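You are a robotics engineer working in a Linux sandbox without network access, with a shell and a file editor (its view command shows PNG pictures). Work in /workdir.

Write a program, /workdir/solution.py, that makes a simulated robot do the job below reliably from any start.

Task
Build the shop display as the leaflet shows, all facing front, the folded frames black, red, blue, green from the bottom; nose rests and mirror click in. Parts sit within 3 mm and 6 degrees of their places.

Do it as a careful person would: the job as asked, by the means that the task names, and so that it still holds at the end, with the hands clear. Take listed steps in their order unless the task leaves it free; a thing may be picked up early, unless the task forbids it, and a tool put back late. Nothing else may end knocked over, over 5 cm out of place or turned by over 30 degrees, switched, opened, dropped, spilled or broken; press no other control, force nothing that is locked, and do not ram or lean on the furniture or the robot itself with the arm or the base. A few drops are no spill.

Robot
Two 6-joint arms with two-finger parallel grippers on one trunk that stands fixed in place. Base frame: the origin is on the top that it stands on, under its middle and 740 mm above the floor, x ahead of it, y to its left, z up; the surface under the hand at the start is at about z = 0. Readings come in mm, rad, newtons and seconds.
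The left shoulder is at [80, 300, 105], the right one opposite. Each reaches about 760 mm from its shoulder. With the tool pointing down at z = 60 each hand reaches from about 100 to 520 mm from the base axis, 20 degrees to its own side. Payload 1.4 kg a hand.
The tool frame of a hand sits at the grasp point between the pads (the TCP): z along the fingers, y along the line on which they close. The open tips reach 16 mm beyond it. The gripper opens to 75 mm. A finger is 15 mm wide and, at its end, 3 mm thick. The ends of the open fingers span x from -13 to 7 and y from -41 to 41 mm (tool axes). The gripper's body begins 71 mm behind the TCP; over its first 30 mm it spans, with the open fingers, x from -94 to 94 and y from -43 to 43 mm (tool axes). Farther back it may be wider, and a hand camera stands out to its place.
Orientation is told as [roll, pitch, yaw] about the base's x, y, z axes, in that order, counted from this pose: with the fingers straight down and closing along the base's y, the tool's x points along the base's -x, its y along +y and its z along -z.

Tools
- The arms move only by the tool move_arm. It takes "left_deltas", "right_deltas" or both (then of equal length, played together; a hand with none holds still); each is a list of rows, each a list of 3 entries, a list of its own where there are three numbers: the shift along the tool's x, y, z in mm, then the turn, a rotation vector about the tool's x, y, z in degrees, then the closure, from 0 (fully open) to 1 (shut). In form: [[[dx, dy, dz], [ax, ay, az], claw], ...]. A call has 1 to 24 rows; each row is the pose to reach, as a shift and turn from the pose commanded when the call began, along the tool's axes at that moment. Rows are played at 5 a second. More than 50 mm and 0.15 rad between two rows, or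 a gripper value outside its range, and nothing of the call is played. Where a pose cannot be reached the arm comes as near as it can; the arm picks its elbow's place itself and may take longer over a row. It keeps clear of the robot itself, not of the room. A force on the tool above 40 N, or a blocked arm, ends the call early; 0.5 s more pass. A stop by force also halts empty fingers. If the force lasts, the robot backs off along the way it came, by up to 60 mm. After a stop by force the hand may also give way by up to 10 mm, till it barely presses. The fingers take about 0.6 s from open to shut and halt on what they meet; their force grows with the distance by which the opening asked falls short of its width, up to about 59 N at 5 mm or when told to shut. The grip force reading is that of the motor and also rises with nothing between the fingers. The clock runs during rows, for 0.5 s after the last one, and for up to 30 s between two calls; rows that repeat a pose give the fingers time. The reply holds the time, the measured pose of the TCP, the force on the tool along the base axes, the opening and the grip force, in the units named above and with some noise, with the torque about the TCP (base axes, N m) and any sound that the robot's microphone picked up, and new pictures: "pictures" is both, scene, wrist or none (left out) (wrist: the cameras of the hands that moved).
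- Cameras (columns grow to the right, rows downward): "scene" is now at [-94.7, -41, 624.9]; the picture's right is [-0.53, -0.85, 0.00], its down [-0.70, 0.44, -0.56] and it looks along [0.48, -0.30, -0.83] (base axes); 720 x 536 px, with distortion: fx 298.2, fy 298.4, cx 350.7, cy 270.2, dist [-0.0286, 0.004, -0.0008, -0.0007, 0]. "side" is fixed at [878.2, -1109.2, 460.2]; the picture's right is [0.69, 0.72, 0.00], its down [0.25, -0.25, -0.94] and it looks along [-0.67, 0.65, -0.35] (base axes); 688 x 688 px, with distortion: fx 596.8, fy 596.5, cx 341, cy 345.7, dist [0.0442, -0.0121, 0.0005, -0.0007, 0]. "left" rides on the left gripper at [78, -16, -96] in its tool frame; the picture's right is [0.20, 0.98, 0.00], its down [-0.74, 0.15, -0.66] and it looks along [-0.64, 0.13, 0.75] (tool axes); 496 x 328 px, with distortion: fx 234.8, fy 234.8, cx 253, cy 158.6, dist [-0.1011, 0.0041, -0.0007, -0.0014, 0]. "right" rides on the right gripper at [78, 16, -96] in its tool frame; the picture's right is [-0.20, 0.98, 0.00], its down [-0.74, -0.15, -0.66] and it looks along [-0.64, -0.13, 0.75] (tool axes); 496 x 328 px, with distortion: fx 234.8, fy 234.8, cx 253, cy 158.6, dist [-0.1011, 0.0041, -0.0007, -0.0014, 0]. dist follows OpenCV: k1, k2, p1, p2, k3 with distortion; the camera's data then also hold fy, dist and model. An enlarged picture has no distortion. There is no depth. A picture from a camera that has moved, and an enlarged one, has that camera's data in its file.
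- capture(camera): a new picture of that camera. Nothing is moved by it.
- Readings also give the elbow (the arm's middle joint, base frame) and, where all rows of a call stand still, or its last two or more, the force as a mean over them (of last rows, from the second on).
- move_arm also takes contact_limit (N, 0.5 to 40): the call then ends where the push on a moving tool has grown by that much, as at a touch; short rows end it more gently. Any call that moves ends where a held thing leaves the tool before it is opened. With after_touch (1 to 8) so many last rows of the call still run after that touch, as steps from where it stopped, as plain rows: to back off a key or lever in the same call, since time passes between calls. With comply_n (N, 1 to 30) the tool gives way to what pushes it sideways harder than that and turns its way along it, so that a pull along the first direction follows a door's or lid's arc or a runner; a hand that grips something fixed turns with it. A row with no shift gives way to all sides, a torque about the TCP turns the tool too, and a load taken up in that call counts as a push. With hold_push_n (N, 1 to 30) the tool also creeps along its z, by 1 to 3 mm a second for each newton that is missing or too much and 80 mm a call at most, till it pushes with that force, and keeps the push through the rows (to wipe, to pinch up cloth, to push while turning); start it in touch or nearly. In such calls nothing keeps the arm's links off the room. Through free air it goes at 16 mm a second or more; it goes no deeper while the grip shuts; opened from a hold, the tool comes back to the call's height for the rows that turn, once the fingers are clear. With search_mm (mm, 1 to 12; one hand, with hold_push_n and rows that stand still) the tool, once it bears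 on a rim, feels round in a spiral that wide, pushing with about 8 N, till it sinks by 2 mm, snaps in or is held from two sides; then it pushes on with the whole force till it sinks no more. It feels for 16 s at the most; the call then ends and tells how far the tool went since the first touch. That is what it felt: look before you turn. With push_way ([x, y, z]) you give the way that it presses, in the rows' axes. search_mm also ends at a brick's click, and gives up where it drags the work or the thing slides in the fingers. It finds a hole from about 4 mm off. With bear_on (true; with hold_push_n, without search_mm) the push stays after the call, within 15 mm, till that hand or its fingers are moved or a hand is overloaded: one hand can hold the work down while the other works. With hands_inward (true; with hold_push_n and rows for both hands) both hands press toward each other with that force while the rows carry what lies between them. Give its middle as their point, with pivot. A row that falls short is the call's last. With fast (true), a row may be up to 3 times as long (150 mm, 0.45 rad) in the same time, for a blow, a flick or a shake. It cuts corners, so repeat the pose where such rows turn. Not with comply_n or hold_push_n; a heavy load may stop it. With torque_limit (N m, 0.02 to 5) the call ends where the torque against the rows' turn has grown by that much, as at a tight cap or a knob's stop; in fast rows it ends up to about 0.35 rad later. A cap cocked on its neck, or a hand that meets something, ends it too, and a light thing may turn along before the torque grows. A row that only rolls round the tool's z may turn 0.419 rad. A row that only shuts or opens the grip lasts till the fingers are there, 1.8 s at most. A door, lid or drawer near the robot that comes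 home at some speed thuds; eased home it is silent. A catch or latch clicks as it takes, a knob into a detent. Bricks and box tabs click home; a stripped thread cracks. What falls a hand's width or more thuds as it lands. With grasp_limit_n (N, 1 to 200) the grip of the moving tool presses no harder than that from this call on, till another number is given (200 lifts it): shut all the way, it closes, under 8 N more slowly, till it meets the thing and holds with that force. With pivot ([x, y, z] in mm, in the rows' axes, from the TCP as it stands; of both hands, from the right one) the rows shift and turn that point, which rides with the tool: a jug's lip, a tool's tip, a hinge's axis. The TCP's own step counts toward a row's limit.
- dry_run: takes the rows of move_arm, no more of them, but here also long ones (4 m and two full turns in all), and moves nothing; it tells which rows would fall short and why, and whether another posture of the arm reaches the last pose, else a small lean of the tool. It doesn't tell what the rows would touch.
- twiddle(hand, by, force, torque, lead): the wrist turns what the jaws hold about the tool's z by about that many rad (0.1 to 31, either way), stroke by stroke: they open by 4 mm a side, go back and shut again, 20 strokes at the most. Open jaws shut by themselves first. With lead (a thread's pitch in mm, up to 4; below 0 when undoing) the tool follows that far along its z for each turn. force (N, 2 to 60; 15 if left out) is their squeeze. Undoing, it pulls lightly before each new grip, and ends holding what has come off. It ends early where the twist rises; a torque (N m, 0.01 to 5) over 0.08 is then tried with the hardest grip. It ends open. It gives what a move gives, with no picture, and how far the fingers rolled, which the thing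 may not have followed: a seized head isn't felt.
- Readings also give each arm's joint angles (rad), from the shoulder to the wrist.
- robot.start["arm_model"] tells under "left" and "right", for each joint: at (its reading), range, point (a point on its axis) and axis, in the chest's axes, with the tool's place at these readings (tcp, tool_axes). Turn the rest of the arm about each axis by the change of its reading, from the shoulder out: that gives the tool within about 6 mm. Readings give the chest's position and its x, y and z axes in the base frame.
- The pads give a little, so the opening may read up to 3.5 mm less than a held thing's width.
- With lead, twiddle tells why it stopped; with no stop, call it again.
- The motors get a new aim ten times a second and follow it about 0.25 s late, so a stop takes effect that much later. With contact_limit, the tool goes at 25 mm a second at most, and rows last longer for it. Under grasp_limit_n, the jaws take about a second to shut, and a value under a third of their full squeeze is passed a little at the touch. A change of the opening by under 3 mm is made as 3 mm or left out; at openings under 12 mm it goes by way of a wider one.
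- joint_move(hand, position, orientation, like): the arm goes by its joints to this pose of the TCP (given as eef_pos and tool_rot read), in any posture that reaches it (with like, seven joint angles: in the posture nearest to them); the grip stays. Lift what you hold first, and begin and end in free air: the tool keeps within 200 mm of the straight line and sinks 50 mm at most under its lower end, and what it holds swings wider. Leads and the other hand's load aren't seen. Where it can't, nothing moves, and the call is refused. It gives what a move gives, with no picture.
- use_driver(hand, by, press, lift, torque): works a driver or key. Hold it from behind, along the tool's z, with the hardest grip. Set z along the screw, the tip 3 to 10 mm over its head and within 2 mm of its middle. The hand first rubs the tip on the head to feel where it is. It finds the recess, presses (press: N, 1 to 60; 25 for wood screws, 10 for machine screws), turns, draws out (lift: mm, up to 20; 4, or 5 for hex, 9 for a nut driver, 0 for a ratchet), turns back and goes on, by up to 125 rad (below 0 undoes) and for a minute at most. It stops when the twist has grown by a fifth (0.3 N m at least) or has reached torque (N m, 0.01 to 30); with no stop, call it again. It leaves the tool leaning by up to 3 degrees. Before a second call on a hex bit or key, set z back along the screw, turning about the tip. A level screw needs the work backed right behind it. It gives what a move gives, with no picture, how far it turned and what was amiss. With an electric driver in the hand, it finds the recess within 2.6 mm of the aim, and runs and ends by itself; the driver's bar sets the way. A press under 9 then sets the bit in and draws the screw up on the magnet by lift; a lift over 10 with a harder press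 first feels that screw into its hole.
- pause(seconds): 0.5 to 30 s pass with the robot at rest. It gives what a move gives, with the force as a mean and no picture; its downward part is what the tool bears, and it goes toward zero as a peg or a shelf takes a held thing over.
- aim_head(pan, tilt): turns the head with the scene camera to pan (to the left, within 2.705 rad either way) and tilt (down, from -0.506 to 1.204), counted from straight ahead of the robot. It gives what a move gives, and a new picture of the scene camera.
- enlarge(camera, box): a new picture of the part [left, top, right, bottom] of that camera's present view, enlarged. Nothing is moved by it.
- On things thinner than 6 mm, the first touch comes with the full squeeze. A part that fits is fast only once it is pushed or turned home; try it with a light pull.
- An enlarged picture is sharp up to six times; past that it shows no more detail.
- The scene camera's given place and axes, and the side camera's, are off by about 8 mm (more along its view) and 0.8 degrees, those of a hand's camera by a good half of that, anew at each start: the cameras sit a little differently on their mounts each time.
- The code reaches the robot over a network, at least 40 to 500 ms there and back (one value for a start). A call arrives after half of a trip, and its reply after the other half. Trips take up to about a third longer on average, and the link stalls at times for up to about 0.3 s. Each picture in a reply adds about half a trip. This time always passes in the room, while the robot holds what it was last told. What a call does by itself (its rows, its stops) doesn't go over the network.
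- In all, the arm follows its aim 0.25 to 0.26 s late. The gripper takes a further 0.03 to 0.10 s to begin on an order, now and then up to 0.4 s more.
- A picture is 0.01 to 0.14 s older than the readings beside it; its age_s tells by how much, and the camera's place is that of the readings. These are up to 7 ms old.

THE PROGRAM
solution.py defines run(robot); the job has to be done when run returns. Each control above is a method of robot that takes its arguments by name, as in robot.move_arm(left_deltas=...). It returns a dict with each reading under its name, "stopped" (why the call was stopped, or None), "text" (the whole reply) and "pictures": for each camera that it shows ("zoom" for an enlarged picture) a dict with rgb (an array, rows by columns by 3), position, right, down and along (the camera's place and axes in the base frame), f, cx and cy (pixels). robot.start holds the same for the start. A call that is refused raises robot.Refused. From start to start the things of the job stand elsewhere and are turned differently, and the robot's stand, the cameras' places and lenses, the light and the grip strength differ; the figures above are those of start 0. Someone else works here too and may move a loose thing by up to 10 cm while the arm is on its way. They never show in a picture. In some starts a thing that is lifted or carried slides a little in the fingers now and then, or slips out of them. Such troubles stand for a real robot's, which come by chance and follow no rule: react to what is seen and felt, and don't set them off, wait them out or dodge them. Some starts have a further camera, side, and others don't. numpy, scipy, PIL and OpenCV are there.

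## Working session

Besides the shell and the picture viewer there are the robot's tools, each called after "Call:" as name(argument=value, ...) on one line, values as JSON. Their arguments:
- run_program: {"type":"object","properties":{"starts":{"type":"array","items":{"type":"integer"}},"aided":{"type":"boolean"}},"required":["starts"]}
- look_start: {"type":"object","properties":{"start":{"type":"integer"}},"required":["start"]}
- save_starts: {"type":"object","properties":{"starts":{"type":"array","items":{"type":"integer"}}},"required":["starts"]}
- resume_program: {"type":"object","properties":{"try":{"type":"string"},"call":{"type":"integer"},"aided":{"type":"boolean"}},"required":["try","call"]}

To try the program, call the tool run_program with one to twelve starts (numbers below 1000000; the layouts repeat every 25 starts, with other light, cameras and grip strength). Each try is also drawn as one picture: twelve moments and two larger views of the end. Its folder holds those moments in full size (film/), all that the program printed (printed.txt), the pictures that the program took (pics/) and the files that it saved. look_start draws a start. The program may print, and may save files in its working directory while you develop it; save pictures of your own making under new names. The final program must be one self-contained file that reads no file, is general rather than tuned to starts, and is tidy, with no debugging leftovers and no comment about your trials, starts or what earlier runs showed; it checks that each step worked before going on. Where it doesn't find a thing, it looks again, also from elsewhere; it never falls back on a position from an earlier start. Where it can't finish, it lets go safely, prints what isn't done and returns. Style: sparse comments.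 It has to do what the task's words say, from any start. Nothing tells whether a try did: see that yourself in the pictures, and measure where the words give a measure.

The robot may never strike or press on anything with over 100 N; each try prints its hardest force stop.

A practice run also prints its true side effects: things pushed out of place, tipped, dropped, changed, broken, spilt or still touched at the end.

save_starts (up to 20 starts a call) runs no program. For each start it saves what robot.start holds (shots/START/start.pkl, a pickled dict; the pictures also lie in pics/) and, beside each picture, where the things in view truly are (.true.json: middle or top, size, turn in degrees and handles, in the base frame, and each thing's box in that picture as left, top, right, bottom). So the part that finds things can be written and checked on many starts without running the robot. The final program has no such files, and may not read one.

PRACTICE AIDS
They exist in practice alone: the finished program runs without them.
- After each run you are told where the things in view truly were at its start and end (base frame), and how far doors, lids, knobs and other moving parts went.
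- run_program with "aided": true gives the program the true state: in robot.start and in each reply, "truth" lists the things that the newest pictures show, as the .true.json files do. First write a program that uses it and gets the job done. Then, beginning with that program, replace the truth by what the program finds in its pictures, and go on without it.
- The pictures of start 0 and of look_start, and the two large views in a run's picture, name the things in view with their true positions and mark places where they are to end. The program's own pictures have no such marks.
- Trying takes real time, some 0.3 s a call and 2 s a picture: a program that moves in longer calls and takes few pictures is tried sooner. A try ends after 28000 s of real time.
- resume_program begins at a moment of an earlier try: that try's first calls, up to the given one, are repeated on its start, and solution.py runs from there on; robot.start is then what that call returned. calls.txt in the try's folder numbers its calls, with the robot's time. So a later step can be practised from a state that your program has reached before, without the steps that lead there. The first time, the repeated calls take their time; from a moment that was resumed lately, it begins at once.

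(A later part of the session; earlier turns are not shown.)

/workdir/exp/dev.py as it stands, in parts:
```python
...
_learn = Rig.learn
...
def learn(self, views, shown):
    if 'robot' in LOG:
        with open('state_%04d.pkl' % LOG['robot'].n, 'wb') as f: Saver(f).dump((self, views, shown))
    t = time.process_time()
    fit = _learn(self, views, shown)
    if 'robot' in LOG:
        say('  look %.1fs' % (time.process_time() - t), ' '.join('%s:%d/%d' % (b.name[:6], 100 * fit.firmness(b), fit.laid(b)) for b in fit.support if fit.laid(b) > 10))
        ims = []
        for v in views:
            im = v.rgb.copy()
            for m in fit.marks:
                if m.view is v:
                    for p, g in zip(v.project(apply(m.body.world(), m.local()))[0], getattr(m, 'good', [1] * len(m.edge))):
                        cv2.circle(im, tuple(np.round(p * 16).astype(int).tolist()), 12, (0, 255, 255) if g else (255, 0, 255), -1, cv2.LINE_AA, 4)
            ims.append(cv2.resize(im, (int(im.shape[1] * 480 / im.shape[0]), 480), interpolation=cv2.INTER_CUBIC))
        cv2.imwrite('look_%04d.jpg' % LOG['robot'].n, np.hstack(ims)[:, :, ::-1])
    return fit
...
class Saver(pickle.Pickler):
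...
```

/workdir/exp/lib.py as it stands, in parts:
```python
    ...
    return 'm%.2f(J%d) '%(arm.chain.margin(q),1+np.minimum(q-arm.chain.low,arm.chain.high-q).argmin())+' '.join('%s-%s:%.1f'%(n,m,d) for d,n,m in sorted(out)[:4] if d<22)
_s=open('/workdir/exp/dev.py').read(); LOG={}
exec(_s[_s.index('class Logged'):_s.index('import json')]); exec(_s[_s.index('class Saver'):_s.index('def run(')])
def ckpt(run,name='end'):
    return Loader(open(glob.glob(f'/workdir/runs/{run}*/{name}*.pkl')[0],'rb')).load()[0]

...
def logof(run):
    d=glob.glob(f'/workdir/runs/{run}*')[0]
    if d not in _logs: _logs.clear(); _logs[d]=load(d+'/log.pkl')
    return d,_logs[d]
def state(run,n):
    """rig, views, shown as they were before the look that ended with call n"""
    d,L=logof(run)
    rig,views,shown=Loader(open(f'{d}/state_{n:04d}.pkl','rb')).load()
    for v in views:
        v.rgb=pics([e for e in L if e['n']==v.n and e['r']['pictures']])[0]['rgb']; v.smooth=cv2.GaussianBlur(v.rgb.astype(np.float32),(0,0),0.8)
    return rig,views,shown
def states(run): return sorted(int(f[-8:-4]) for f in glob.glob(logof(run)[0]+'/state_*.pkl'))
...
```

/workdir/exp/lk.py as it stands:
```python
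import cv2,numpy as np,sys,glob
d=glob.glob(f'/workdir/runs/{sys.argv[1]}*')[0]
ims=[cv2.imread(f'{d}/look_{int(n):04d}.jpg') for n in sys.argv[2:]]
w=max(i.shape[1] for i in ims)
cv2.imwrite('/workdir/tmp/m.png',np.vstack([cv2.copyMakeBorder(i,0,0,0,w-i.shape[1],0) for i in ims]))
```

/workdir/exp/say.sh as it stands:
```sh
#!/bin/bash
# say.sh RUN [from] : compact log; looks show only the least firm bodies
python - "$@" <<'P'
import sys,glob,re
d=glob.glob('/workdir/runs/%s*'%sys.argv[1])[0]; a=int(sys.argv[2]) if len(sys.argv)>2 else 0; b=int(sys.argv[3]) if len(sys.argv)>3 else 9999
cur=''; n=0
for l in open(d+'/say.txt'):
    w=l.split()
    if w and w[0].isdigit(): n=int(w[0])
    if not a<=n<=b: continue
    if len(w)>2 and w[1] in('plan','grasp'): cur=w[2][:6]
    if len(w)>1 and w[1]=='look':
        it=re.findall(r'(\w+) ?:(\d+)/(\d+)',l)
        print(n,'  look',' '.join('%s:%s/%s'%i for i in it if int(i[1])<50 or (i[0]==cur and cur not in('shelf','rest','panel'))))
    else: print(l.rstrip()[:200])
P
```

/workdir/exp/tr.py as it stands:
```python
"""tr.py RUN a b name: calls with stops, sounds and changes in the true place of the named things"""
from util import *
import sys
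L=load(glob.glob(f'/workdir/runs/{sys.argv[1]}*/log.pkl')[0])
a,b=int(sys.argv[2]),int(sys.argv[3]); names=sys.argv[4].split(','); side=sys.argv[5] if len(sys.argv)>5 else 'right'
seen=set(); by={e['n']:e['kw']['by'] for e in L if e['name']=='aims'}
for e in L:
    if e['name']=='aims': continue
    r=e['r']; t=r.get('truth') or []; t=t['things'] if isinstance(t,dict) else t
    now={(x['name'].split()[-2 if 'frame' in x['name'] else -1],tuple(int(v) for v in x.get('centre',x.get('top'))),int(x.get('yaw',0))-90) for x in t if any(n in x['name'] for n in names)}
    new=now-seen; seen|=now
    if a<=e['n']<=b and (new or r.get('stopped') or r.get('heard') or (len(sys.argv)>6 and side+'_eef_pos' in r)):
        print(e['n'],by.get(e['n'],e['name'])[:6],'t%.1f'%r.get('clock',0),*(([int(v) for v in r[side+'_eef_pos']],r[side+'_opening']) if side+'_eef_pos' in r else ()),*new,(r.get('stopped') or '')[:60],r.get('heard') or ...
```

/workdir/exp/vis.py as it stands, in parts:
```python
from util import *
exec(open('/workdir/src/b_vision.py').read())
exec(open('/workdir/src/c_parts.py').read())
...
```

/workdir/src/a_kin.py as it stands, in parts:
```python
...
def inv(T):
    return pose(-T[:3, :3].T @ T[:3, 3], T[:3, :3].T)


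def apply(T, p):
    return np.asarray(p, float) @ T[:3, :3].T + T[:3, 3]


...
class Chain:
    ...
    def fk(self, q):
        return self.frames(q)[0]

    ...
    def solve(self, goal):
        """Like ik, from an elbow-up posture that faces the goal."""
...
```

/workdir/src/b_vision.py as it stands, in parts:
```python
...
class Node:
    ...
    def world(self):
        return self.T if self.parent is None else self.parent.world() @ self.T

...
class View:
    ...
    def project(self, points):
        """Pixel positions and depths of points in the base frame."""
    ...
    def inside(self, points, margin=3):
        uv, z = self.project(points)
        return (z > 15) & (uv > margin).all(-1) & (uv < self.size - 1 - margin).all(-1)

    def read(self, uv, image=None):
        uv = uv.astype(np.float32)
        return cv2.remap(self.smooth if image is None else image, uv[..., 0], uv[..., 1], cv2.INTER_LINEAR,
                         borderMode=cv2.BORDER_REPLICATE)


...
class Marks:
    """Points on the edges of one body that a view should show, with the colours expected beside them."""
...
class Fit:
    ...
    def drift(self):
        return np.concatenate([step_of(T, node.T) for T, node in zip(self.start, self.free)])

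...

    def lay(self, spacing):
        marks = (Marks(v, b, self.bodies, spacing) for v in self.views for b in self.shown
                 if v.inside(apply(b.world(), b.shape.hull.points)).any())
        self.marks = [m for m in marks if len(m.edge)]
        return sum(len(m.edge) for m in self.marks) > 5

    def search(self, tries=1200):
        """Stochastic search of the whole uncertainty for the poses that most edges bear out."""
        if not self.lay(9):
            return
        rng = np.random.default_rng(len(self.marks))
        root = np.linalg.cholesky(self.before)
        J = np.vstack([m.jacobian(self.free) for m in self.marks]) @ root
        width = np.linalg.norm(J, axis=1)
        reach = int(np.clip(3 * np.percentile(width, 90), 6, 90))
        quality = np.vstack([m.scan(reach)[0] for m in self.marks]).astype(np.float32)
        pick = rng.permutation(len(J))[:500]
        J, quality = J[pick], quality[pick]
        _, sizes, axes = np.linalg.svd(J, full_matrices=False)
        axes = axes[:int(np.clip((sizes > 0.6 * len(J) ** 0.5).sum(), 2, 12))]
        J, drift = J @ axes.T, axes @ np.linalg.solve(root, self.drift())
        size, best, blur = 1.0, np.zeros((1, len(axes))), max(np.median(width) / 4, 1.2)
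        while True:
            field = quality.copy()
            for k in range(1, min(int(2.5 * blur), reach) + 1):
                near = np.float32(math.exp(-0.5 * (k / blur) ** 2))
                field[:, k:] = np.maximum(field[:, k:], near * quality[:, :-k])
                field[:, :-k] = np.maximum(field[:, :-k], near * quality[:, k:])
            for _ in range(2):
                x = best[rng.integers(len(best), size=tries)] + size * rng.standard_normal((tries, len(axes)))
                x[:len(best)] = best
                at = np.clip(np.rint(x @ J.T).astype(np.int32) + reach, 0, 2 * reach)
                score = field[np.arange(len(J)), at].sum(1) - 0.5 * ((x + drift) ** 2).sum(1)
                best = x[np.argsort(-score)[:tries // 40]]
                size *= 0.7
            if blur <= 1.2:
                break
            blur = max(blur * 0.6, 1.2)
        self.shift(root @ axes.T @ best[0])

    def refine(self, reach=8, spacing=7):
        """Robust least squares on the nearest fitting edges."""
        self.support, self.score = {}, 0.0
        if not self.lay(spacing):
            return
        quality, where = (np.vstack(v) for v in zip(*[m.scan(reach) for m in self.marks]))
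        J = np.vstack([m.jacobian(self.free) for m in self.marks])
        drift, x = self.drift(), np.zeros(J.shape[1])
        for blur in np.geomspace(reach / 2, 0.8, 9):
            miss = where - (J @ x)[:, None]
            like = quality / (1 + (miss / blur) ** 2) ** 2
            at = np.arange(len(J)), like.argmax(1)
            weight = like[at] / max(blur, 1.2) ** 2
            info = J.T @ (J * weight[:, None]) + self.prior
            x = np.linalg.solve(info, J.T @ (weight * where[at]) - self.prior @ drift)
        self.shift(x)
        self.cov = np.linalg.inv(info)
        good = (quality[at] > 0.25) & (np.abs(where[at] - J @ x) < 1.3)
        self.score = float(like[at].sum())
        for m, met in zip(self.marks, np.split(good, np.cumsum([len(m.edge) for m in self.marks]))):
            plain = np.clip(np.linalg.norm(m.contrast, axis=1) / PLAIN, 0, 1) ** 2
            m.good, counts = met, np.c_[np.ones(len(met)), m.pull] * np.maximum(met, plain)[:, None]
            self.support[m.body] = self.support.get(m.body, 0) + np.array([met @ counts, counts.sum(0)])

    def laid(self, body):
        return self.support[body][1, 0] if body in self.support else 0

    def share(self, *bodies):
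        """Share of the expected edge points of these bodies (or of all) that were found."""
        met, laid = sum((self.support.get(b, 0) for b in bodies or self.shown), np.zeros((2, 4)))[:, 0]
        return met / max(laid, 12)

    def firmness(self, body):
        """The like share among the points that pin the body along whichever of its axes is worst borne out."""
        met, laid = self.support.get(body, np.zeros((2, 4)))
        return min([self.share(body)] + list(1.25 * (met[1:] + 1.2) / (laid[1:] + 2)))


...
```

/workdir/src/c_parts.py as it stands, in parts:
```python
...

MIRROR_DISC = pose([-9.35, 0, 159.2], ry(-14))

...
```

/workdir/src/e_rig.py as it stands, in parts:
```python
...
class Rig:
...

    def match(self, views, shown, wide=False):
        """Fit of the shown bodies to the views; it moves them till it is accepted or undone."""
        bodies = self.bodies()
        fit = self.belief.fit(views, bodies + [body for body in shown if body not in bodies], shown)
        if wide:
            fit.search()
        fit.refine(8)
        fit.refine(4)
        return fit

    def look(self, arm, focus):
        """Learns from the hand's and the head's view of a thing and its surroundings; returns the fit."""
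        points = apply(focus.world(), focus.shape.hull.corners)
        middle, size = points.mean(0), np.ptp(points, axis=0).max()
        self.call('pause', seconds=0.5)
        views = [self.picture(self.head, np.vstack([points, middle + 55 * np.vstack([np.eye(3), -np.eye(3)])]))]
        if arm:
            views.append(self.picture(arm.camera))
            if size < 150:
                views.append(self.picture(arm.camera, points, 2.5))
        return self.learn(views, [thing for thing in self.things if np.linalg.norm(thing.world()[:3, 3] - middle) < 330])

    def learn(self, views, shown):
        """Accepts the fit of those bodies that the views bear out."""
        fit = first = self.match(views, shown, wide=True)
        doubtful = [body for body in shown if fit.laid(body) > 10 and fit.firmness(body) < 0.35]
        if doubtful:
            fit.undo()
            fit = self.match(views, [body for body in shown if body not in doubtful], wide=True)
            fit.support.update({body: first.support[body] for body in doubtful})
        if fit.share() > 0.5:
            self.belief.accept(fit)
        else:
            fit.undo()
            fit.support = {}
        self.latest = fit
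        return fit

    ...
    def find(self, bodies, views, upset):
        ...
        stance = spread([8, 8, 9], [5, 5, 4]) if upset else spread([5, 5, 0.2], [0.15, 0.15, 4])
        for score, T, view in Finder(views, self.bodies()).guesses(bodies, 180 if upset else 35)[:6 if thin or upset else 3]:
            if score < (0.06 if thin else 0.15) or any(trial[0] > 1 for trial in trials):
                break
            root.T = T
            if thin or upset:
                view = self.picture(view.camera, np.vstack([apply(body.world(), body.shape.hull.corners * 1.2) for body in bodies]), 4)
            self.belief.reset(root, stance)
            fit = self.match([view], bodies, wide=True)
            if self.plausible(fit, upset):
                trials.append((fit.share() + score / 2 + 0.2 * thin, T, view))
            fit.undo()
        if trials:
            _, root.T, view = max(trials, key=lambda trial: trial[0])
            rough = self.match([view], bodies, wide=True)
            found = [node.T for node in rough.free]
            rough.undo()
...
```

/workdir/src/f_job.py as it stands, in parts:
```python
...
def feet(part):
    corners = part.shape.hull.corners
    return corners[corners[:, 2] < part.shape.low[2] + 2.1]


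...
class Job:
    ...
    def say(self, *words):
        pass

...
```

View /workdir/tmp/m.png

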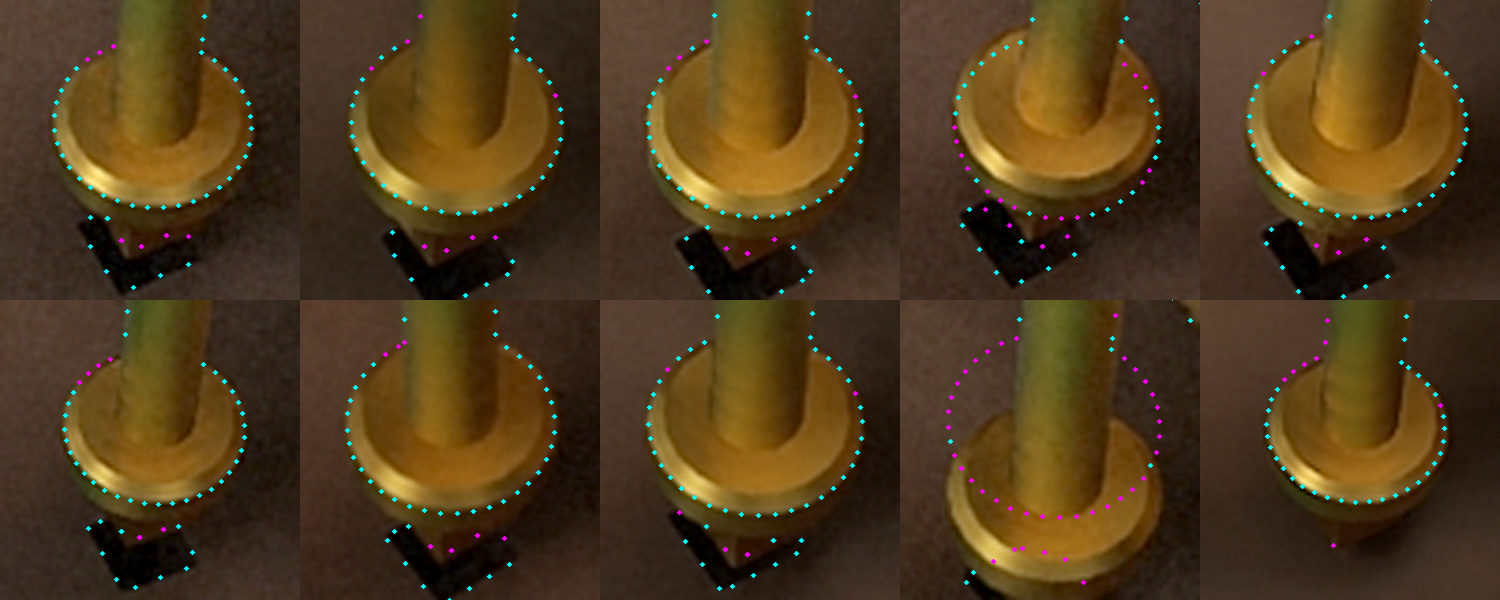

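```bash
cd /workdir && cp -r src old/src_034 && python - <<'E'
p='src/b_vision.py'
s=open(p).read()
s=s.replace("""    def lay(self, spacing):
        marks = (Marks(v, b, self.bodies, spacing) for v in self.views for b in self.shown
                 if v.inside(apply(b.world(), b.shape.hull.points)).any())
        self.marks = [m for m in marks if len(m.edge)]
        return sum(len(m.edge) for m in self.marks) > 5

    def search(self, tries=1200):
        \"\"\"Stochastic search of the whole uncertainty for the poses that most edges bear out.\"\"\"
        if not self.lay(9):
            return
        rng = np.random.default_rng(len(self.marks))
        root = np.linalg.cholesky(self.before)
""","""    def lay(self, shown, spacing):
        marks = (Marks(v, b, self.bodies, spacing) for v in self.views for b in shown
                 if v.inside(apply(b.world(), b.shape.hull.points)).any())
        self.marks = [m for m in marks if len(m.edge)]
        return sum(len(m.edge) for m in self.marks) > 5

    def search(self, shown, tries=1200):
        \"\"\"Stochastic search of the uncertainty that is left for the poses that most edges bear out.\"\"\"
        if not self.lay(shown, 9):
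            return
        rng = np.random.default_rng(len(self.marks))
        root = np.linalg.cholesky((self.cov + self.cov.T) / 2)
""")
s=s.replace("""        J, drift = J @ axes.T, axes @ np.linalg.solve(root, self.drift())
""","""        J = J @ axes.T
""")
s=s.replace("0.5 * ((x + drift) ** 2).sum(1)","0.5 * (x ** 2).sum(1)")
s=s.replace("""    def refine(self, reach=8, spacing=7):
        \"\"\"Robust least squares on the nearest fitting edges.\"\"\"
        self.support, self.score = {}, 0.0
        if not self.lay(spacing):
            return
""","""    def refine(self, shown, reach):
        \"\"\"Robust least squares on the nearest fitting edges; tells whether there were any.\"\"\"
        self.support, self.score = {}, 0.0
        if not self.lay(shown, 7):
            return False
""")
s=s.replace("""np.array([met @ counts, counts.sum(0)])

    def laid""","""np.array([met @ counts, counts.sum(0)])
        return True

    def laid""")
open(p,'w').write(s)
p='src/e_rig.py'
s=open(p).read()
s=s.replace("""    def match(self, views, shown, wide=False):
        \"\"\"Fit of the shown bodies to the views; it moves them till it is accepted or undone.\"\"\"
        bodies = self.bodies()
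        fit = self.belief.fit(views, bodies + [body for body in shown if body not in bodies], shown)
        if wide:
            fit.search()
        fit.refine(8)
        fit.refine(4)
        return fit
""","""    def match(self, views, shown, focus=None):
        \"\"\"Fit of the shown bodies to the views; it moves them till it is accepted or undone.\"\"\"
        bodies = self.bodies()
        fit = self.belief.fit(views, bodies + [body for body in shown if body not in bodies], shown)
        fit.search(shown)
        if focus in shown and fit.refine([body for body in shown if body is not focus], 8):
            fit.search([focus])
        fit.refine(shown, 8)
        fit.refine(shown, 4)
        return fit
""")
s=s.replace("- middle) < 330])","- middle) < 330], focus)")
s=s.replace("def learn(self, views, shown):","def learn(self, views, shown, focus=None):")
s=s.replace("self.match(views, shown, wide=True)","self.match(views, shown, focus)")
s=s.replace("if body not in doubtful], wide=True)","if body not in doubtful], focus)")
s=s.replace("self.match([view], bodies, wide=True)","self.match([view], bodies)")
s=s.replace("            fit.refine(4)\n            self.belief.accept","            fit.refine(bodies, 4)\n            self.belief.accept")
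open(p,'w').write(s)
p='exp/dev.py'
s=open(p).read()
s=s.replace("def learn(self, views, shown):","def learn(self, views, shown, focus=None):").replace("_learn(self, views, shown)","_learn(self, views, shown, focus)")
s=s.replace("Saver(f).dump((self, views, shown))","self.focus = focus; Saver(f).dump((self, views, shown))")
open(p,'w').write(s)
E
grep -n "wide=\|refine(" src/*.py; cd exp && python m3.py 033_start75 033_start79 033_start80 033_start82 034_start102 034_start103 034_start106 034_start83 034_start85 034_start86
```

```text
src/b_vision.py:424:    def refine(self, shown, reach):
src/e_rig.py:169:        if focus in shown and fit.refine([body for body in shown if body is not focus], 8):
src/e_rig.py:171:        fit.refine(shown, 8)
src/e_rig.py:172:        fit.refine(shown, 4)
src/e_rig.py:241:            fit.refine(bodies, 4)
033_start75 1035 73 [3.5 4.4 1.6] [-2.5 -0.2  0.7] | 1040 85 [1.2 2.  1.1] [-0.6  2.9 -1.1] | 1048 79 [0.9 1.7 0.8] [ 0.6 -0.2 -0.1] | 1052 77 [0.8 1.7 0.7] [-0.6  0.  -0.3] | 1056 76 [0.8 1.7 0.6] [0.3 0.2 0. ] | 
033_start79 726 74 [3.5 4.4 1.4] [-2.5  0.1 -0.3] | 731 79 [1.2 1.9 1. ] [-0.9 -0.   0.5] | 737 80 [0.9 1.7 0.8] [-0.5 -0.2  0.4] | 
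033_start80 1023 81 [3.5 4.4 1.3] [-2.6  0.1 -0.1] | 1028 84 [1.2 1.9 1. ] [-1.3 -0.2  0.1] | 1035 76 [0.9 1.7 0.8] [ 0.1 -0.1  0.7] | 
033_start82 792 75 [3.4 4.3 1.2] [-0.9  0.6  0.1] | 797 80 [1.2 1.9 1. ] [-2.1 -1.2 -0.2] | 805 76 [0.8 1.7 0.8] [2.  0.1 0.4] | 
034_start102 796 81 [3.5 4.4 1.4] [-1.9 -0.1  0.1] | 801 87 [1.2 1.9 1. ] [-0.6 -0.2 -0. ] | 810 83 [0.9 1.7 0.8] [1.1 0.4 0.1] | 817 82 [0.8 1.7 0.7] [ 0.1  0.1 -0. ] | 
034_start103 791 72 [3.5 4.4 1.4] [-2.2 -0.5  0.2] | 796 85 [1.2 2.  1.1] [-0.3  4.2 -0.6] | 803 76 [0.9 1.7 0.7] [ 0.2  0.2 -0.1] | 809 76 [0.8 1.6 0.6] [0.4 0.1 0.4] | 
034_start106 758 60 [3.5 4.4 1.3] [-2.7 -0.3 -0.3] | 763 84 [1.2 2.  1. ] [-0.8 -0.   0.1] | 771 80 [0.8 1.7 0.7] [-0.2  0.2 -0. ] | 
034_start83 791 71 [3.5 4.4 1.5] [-2.8  0.3  0.4] | 796 69 [1.2 2.  1.1] [ 0.9  3.9 -0.4] | 802 79 [0.9 1.7 0.9] [-0.6  1.4 -0.8] | 
034_start85 789 67 [3.5 4.4 1.5] [-2.6  1.2  0.1] | 794 65 [1.2 2.  1. ] [ 0.   5.7 -1.3] | 798 70 [0.9 1.7 0.8] [-1.3  2.1 -0.6] | 803 78 [0.8 1.7 0.8] [-0.  -0.6 -0. ] | 
034_start86 745 77 [3.5 4.4 1.5] [-2.2  1.2 -0.8] | 750 83 [1.2 2.  1. ] [-0.8  0.4 -0.1] | 758 81 [0.8 1.7 0.7] [-0.4 -0.3  0.3] | 761 82 [0.8 1.6 0.7] [-0.3 -0.2 -0.1] | 
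```

View /workdir/tmp/m.png

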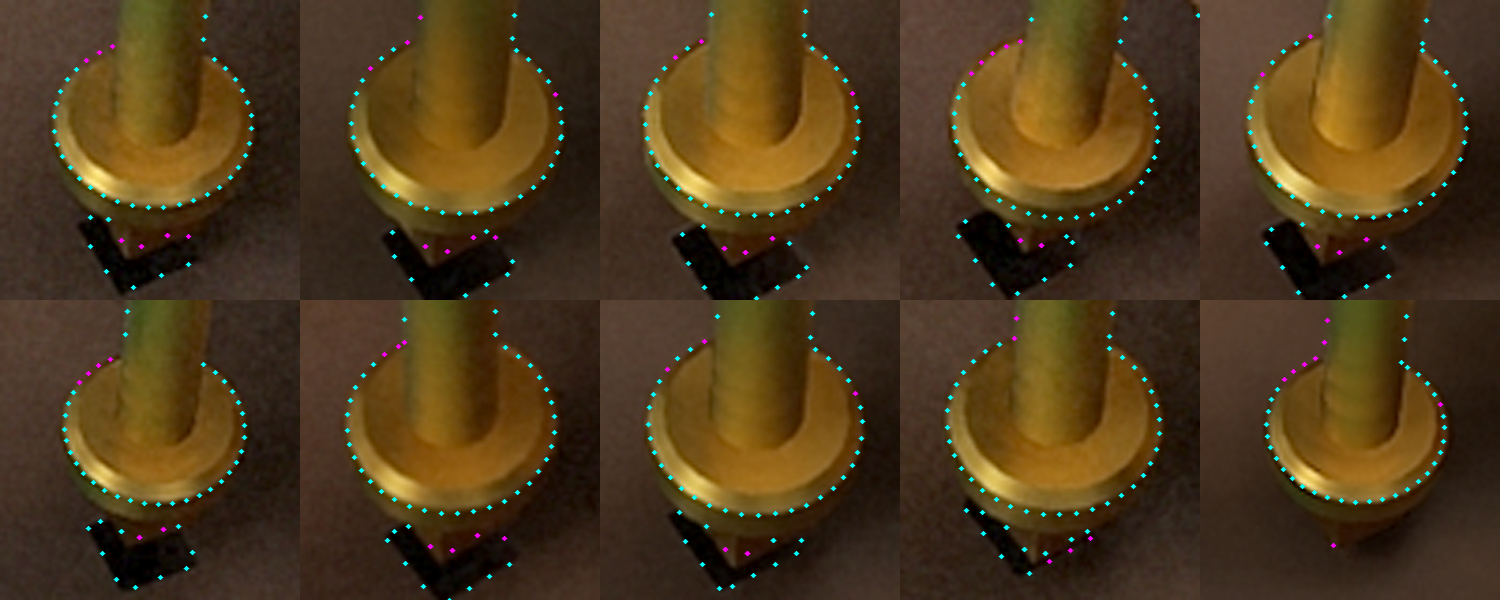

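```bash
cd /workdir && sed -i 's/ry(-14))/ry(-15))/' src/c_parts.py && cd exp && cat > m4.py <<'E'
from lib import *
import sys,time
for run in sys.argv[1:]:
    T=[0,0]; D=[]
    for n in states(run):
        res=[]
        for k in (0,1):
            rig,views,shown=state(run,n)
            if len(views)<2: break
            v=views[0]; held=[a.load for a in rig.arms if a.load]
            f=min(shown,key=lambda b: np.linalg.norm(v.project(apply(b.world(),b.shape.middle)[None])[0][0]-v.size/2)-30*(b in held))
            t=time.process_time(); fit=rig.learn(views,shown,f if k else None); T[k]+=time.process_time()-t
            res.append((fit.firmness(f),fit.share(f),inv(views[1].camera.world())@f.world() if f not in held else inv(shown[0].world())@f.world()))
        if len(res)==2:
            d=np.linalg.norm(apply(res[0][2],feet(f))-apply(res[1][2],feet(f)),axis=1).max(); D.append(d)
            if d>0.5 or abs(res[0][0]-res[1][0])>0.08: print(run,n,f.name,'held' if f in held else '','%.2f>%.2f  %.2f>%.2f d%.1f'%(res[0][0],res[1][0],res[0][1],res[1][1],d),flush=True)
    print(run,len(D),np.percentile(D,[50,90]).round(2),np.round(T))
E
(timeout 570 python m4.py 034_start84 > ../tmp/a.txt 2>&1 &) ; timeout 570 python m4.py 034_start102 > ../tmp/b.txt 2>&1; cat ../tmp/a.txt ../tmp/b.txt
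```

```text
Traceback (most recent call last):
  File "/workdir/exp/m4.py", line 8, in <module>
    rig,views,shown=state(run,n)
                    ~~~~~^^^^^^^
  File "/workdir/exp/lib.py", line 37, in state
    v.rgb=pics([e for e in L if e['n']==v.n and e['r']['pictures']])[0]['rgb']; v.smooth=cv2.GaussianBlur(v.rgb.astype(np.float32),(0,0),0.8)
                                        ^^^
AttributeError: 'View' object has no attribute 'n'
Traceback (most recent call last):
  File "/workdir/exp/m4.py", line 8, in <module>
    rig,views,shown=state(run,n)
                    ~~~~~^^^^^^^
  File "/workdir/exp/lib.py", line 37, in state
    v.rgb=pics([e for e in L if e['n']==v.n and e['r']['pictures']])[0]['rgb']; v.smooth=cv2.GaussianBlur(v.rgb.astype(np.float32),(0,0),0.8)
                                        ^^^
AttributeError: 'View' object has no attribute 'n'
```

```bash
cd /workdir/exp && sed -i 's/for n in states(run):/for n in [n for n in states(run) if n>18]:/' m4.py && export OMP_NUM_THREADS=1 OPENBLAS_NUM_THREADS=1 && (timeout 570 python m4.py 034_start84 > ../tmp/a.txt 2>&1 &) ; OMP_NUM_THREADS=1 timeout 570 python m4.py 034_start102 > ../tmp/b.txt 2>&1; cat ../tmp/a.txt ../tmp/b.txt
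```

```text
034_start84 355 shelf held 0.27>0.95  0.74>0.95 d12.1
034_start84 69 [0.   0.01] [46. 59.]
034_start102 677 header held 0.93>0.80  0.93>0.80 d0.1
034_start102 868 black held 0.65>0.75  0.65>0.75 d0.5
034_start102 138 [0.01 0.07] [148. 199.]
```

```bash
cd /workdir && exp/say.sh 034_start84 240 325; exp/say.sh 034_start86 180 265; cd exp; python tr.py 034_start84 0 330 shelf;  python tr.py 034_start86 0 270 shelf; grep -E "^(246|250) " ../runs/034_start84/say.txt; python lk.py 034_start84 246 250
```

```text
242   look 
242 seated shelf [0.1 -0.2 0.6 | -0.0 -0.3 -0.0] 1.00
242 == 6 install shelf 2
242 plan shelf 7.00 [256.22 -75.58   0.07]
247   look shelf:1/348
250   look shelf:1/350
250 trouble the shelf is not where it was seen
258 note found 0 shelf [187.76 -82.27   1.33] 0.08
262   look 
262 plan shelf 7.00 [187.86 -82.3    1.07]
267   look 
271   look 
273 grasp shelf [0.2 -0.3 -0.1 | -0.1 0.4 -0.4]
274 closed 43.50
278   look shelf:0/120
278 held [0.1 0.1 -0.7 | 0.6 -0.1 -0.4]
284   look 
288   look 
290 hover 0 [0. 0.] [-0.4 -0.5 -0.5 | -0.3 -0.1 -0.0] [0.26 0.27 0.28]
291 dipped [-0.25  0.62 -3.25] [-1.9  0.2  0.1]
292 lowered [-0.6 -0.5 0.7 | -0.0 -0.0 -0.2] [1.5 0.3 2. ]
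298   look 
298 seated shelf [-0.6 -0.1 0.6 | 0.0 -0.1 -0.1] 1.00
298 == 7 install shelf 3
298 plan shelf 7.00 [188.18 -82.89   0.1 ]
303   look shelf:0/347
306   look shelf:0/341
306 trouble the shelf is not where it was seen
323 note found 1 shelf [ 292.69 -116.92   -0.52] 1.31
183   look 
183 seated shelf [-1.0 -0.0 0.5 | -0.0 -0.1 -0.1] 1.00
183 == 5 install shelf 1
183 plan shelf 7.00 [ 341.41 -107.71   -0.05]
188   look shelf:0/328
191   look shelf:0/304
191 trouble the shelf is not where it was seen
196 note found 0 shelf [259.68 -66.67   0.97] 2.74
200   look 
200 plan shelf 7.00 [260.11 -67.04   0.13]
205   look 
210   look 
212 grasp shelf [-0.0 -0.2 -0.7 | -0.2 0.2 0.5]
213 closed 43.60
217   look shelf:5/127
217 held [-0.0 -0.3 -0.8 | 0.2 -0.0 0.3]
222   look 
228   look 
229 hover 0 [0. 0.] [-0.4 -0.1 0.0 | -0.2 0.0 -0.0] [0.28 0.26 0.3 ]
230 dipped [-0.7  -0.34 -2.8 ] [-1.9  0.5 -0.1]
231 lowered [-0.2 0.1 0.6 | -0.0 0.1 -0.0] [3.2 1.  2.2]
237   look 
237 seated shelf [-0.3 0.0 0.5 | 0.0 -0.1 -0.0] 1.00
237 == 6 install shelf 2
237 plan shelf 7.00 [260.16 -67.11   0.38]
242   look shelf:0/329
245   look shelf:0/327
245 trouble the shelf is not where it was seen
262 note found 1 shelf [412.9  -74.13   0.04] 13.00
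0 start t0.0 [397, -294, 125] 75.0 ('shelf', (188, -82, 6), 1) ('shelf', (410, -67, 6), 6) ('shelf', (329, -76, 6), -5) ('shelf', (256, -74, 6), 2)  
173 slide t339.2 [408, -38, 37] 43.4 ('shelf', (410, -67, 24), 6)  
177 move_a t348.1 [291, -43, 331] 43.4 ('shelf', (298, -60, 307), 15)  
178 follow t352.7 [390, -328, 73] 43.4 ('shelf', (389, -355, 62), 1)  
179 settle t356.3 [389, -328, 73] 43.4 ('shelf', (388, -355, 62), 1)  
183 slide t360.8 [392, -326, 66] 43.4 ('shelf', (391, -355, 54), 1)  
184 trim t363.2 [392, -327, 66] 43.4 ('shelf', (391, -355, 55), 1)  
194 dip t377.8 [391, -328, 60] 43.4 ('shelf', (390, -355, 49), 1)  
195 slide t380.2 [391, -328, 52] 43.4 ('shelf', (390, -355, 42), 1)  
196 grip t382.1 [391, -328, 52] 44.4 ('shelf', (391, -355, 42), 1)  
218 grip t423.5 [329, -72, 19] 43.5 ('shelf', (329, -75, 6), -5)  
219 slide t426.1 [329, -72, 33] 43.5 ('shelf', (329, -75, 19), -5)  
223 follow t434.1 [332, -352, 104] 43.5 ('shelf', (330, -353, 92), 1)  
224 settle t437.7 [331, -351, 104] 43.5 ('shelf', (329, -352, 92), 1)  
228 slide t442.3 [335, -355, 97] 43.5 ('shelf', (334, -355, 85), 1)  
232 trim t447.5 [336, -355, 98] 43.5 ('shelf', (334, -356, 86), 1)  
233 trim t449.9 [333, -355, 96] 43.5 ('shelf', (332, -356, 84), 1)  
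234 trim t452.4 [335, -355, 97] 43.5 ('shelf', (333, -356, 85), 1)  
235 dip t454.3 [334, -355, 90] 43.5 ('shelf', (333, -356, 78), 1)  
236 slide t456.8 [334, -356, 84] 43.5 ('shelf', (333, -356, 72), 1)  
243 follow t470.9 [257, -72, 59] 54.4 ('shelf', (292, -115, 6), 2)  
275 slide t522.1 [188, -78, 34] 43.5 ('shelf', (188, -82, 20), 1)  
278 captur t0.0 ('shelf', (188, -81, 20), 1)  
279 move_a t529.1 [334, -244, 184] 43.5 ('shelf', (333, -246, 169), -1)  
280 follow t532.4 [276, -355, 134] 43.5 ('shelf', (274, -356, 119), 1)  
281 settle t536.0 [277, -355, 133] 43.5 ('shelf', (275, -356, 119), 1)  
285 slide t540.8 [277, -356, 130] 43.5 ('shelf', (275, -356, 115), 1)  
286 pause t542.1 [277, -356, 130] 43.5 ('shelf', (275, -357, 115), 1)  
289 trim t546.4 [278, -356, 131] 43.5 ('shelf', (276, -357, 116), 1)  
291 dip t550.8 [277, -355, 122] 43.5 ('shelf', (275, -357, 108), 1)  
292 slide t553.1 [276, -357, 116] 43.5 ('shelf', (274, -357, 102), 1)  
0 start t0.0 [397, -294, 124] 74.9 ('shelf', (432, -50, 6), -3) ('shelf', (259, -69, 6), 2) ('shelf', (340, -110, 6), 5) ('shelf', (195, -48, 6), 0)  
157 slide t313.0 [429, -51, 38] 43.6 ('shelf', (431, -50, 24), -3)  
158 pause t314.3 [429, -51, 39] 43.6 ('shelf', (432, -50, 24), -3)  
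161 move_a t320.6 [302, -60, 334] 43.6 ('shelf', (303, -49, 325), 7)  
162 follow t325.4 [392, -360, 76] 43.6 ('shelf', (393, -358, 64), 1)  
163 settle t329.1 [391, -360, 76] 43.6 ('shelf', (392, -357, 64), 1)  
167 slide t333.9 [395, -361, 67] 43.6 ('shelf', (397, -358, 55), 1)  
168 pause t335.2 [395, -361, 67] 43.6 ('shelf', (396, -358, 54), 1)  
171 trim t339.0 [396, -360, 66] 43.6 ('shelf', (397, -357, 54), 2)  
172 trim t341.6 [396, -360, 66] 43.6 ('shelf', (397, -357, 55), 2)  
173 trim t344.0 [396, -360, 68] 43.6 ('shelf', (397, -357, 56), 2)  
174 trim t346.4 [395, -360, 69] 43.6 ('shelf', (396, -358, 56), 1)  
175 trim t348.8 [396, -360, 66] 43.6 ('shelf', (397, -358, 54), 1)  
176 dip t350.8 [395, -360, 61] 43.6 ('shelf', (396, -358, 49), 1)  
177 slide t353.2 [396, -360, 53] 43.6 ('shelf', (397, -358, 42), 1)  
178 grip t355.1 [395, -360, 52] 44.6 ('shelf', (396, -358, 42), 1)  
184 follow t366.7 [341, -111, 60] 54.5 ('shelf', (411, -77, 6), 12)  
213 grip t418.1 [259, -69, 21] 43.6 ('shelf', (259, -68, 6), 2)  
214 slide t420.7 [259, -69, 35] 43.6 ('shelf', (260, -68, 19), 2)  
217 captur t0.0 ('shelf', (260, -68, 20), 2)  
218 follow t429.6 [337, -360, 106] 43.6 ('shelf', (338, -360, 93), 1)  
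219 settle t433.2 [337, -360, 104] 43.6 ('shelf', (338, -359, 91), 2)  
223 slide t437.6 [339, -360, 98] 43.6 ('shelf', (340, -359, 85), 1)  
224 trim t440.0 [335, -360, 98] 43.6 ('shelf', (336, -359, 85), 1)  
225 trim t442.4 [339, -361, 98] 43.6 ('shelf', (340, -360, 85), 1)  
230 dip t449.8 [338, -361, 91] 43.6 ('shelf', (338, -360, 79), 1)  
231 slide t452.2 [338, -361, 85] 43.6 ('shelf', (339, -360, 72), 1)  
250   look 0.7s plinth:55/18 shelf:94/478 header:95/70 header:75/89 strip:75/41 shelf:1/350
250 trouble the shelf is not where it was seen[ WARN:0@0.007] global loadsave.cpp:275 findDecoder imread_('/workdir/runs/034_start84/look_0246.jpg'): can't open/read file: check file path/integrity
Traceback (most recent call last):
  File "/workdir/exp/lk.py", line 4, in <module>
    w=max(i.shape[1] for i in ims)
  File "/workdir/exp/lk.py", line 4, in <genexpr>
    w=max(i.shape[1] for i in ims)
          ^^^^^^^
AttributeError: 'NoneType' object has no attribute 'shape'
```

```bash
cd /workdir/exp && cat > r1.py <<'E'
from lib import *
import sys,time
# heights and lengths of loaded travels
for run in sys.argv[1:]:
    d,L=logof(run); job=ckpt(run,'ckpt_02'); out=[]
    S=open(d+'/say.txt').read().split('\n')
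    cur={}
    for l in S:
        w=l.split()
        if len(w)>2 and w[1]=='grasp': name=w[2]
        if len(w)>2 and w[1]=='held': cur[int(w[0])]=name
    for n,name in cur.items():
        e=next(e for e in L if e['name']=='aims' and e['n']>n and e['kw']['by']=='follow')
        arm=getattr(job,e['kw']['side']); P=np.array([arm.chain.fk(q)[:3,3] for q in e['kw']['aims']])
        out.append('%s@%d:z%d(+%d)x%d'%(name[:3],n,P[:,2].max(),P[:,2].max()-max(P[0,2],P[-1,2]),P[:,0].max()))
    print(run,' '.join(out))
E
python r1.py 034_start84 034_start102 034_start103 034_start106 034_start83 034_start85 034_start86
```

```text
034_start84 pan@41:z124(+38)x314 pan@100:z125(+36)x300 she@176:z402(+325)x415 she@222:z196(+89)x368 she@278:z225(+88)x344 she@346:z341(+173)x323 res@397:z211(+126)x430 res@437:z166(+53)x375 res@482:z441(+301)x387
034_start102 pan@36:z124(+40)x317 pan@72:z126(+36)x302 she@155:z127(+49)x427 she@197:z197(+89)x366 she@233:z177(+38)x317 she@281:z250(+80)x314 res@322:z246(+161)x405 res@365:z164(+51)x373 res@411:z442(+303)x382 res@488:z186(+15)x367 pla@590:z163(+89)x436 red@642:z465(+373)x469 hea@677:z207(+46)x346 mir@796:z271(+49)x185 bla@861:z385(+279)x413 red@928:z225(+91)x359 blu@976:z253(+86)x292 gre@1043:z239(+44)x360
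034_start103 pan@39:z129(+28)x337 pan@88:z128(+37)x312 she@150:z170(+91)x441 she@188:z196(+89)x376 she@227:z301(+164)x326 she@264:z198(+36)x304 res@310:z125(+42)x432 res@351:z154(+40)x387 res@401:z152(+15)x446 res@442:z171(+5)x383 res@522:z164(+0)x236 pla@625:z171(+74)x447 gre@681:z169(+106)x421 hea@716:z160(+2)x319 mir@791:z261(+50)x227 bla@848:z196(+91)x413 red@895:z221(+88)x431 blu@948:z247(+87)x330 gre@992:z268(+82)x333
034_start106 pan@35:z126(+41)x330 pan@74:z127(+37)x317 she@114:z190(+112)x425 she@152:z133(+26)x366 she@223:z226(+86)x356 she@257:z245(+78)x317 res@301:z208(+125)x428 res@350:z156(+40)x379 res@394:z207(+70)x416 res@465:z178(+5)x381 pla@574:z163(+92)x447 red@622:z152(+85)x467 hea@659:z205(+45)x342 mir@758:z271(+44)x202 bla@810:z198(+92)x414 red@855:z225(+89)x361 blu@920:z252(+87)x319 gre@970:z224(+37)x372
034_start83 pan@37:z125(+40)x328 pan@90:z127(+38)x308 she@146:z246(+166)x446 she@189:z133(+27)x369 she@250:z175(+38)x315 she@288:z240(+77)x300 res@335:z207(+123)x425 res@383:z158(+44)x386 res@434:z443(+307)x389 res@484:z174(+5)x383 pla@566:z169(+75)x438 red@609:z424(+332)x498 hea@644:z161(+3)x319 mir@791:z259(+46)x202 bla@940:z381(+279)x414 red@1008:z222(+90)x363 blu@1052:z248(+86)x304 gre@1102:z223(+37)x374
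034_start85 pan@37:z124(+38)x315 pan@72:z252(+146)x316 she@145:z241(+163)x437 she@191:z341(+232)x347 she@230:z227(+88)x356 she@265:z256(+86)x321 res@308:z393(+306)x422 res@356:z217(+104)x378 res@398:z439(+299)x383 res@440:z183(+12)x366 pla@518:z161(+91)x439 red@586:z457(+358)x493 hea@621:z206(+45)x343 hea@734:z246(+0)x180 mir@789:z262(+46)x205 bla@974:z386(+280)x426 red@1015:z226(+89)x362 blu@1071:z253(+87)x305 gre@1114:z226(+32)x391 hea@1255:z246(+0)x181
034_start86 pan@43:z459(+353)x405 pan@79:z128(+35)x296 she@160:z406(+328)x426 she@217:z206(+98)x358 she@282:z219(+81)x421 she@319:z249(+80)x309 res@364:z398(+307)x420 res@411:z151(+40)x380 res@456:z209(+73)x422 res@517:z173(+4)x385 pla@631:z162(+88)x446 hea@672:z158(+0)x329 mir@745:z279(+50)x201 bla@1254:z438(+333)x454 red@1300:z232(+98)x414 blu@1348:z251(+87)x301 gre@1392:z230(+41)x316
```

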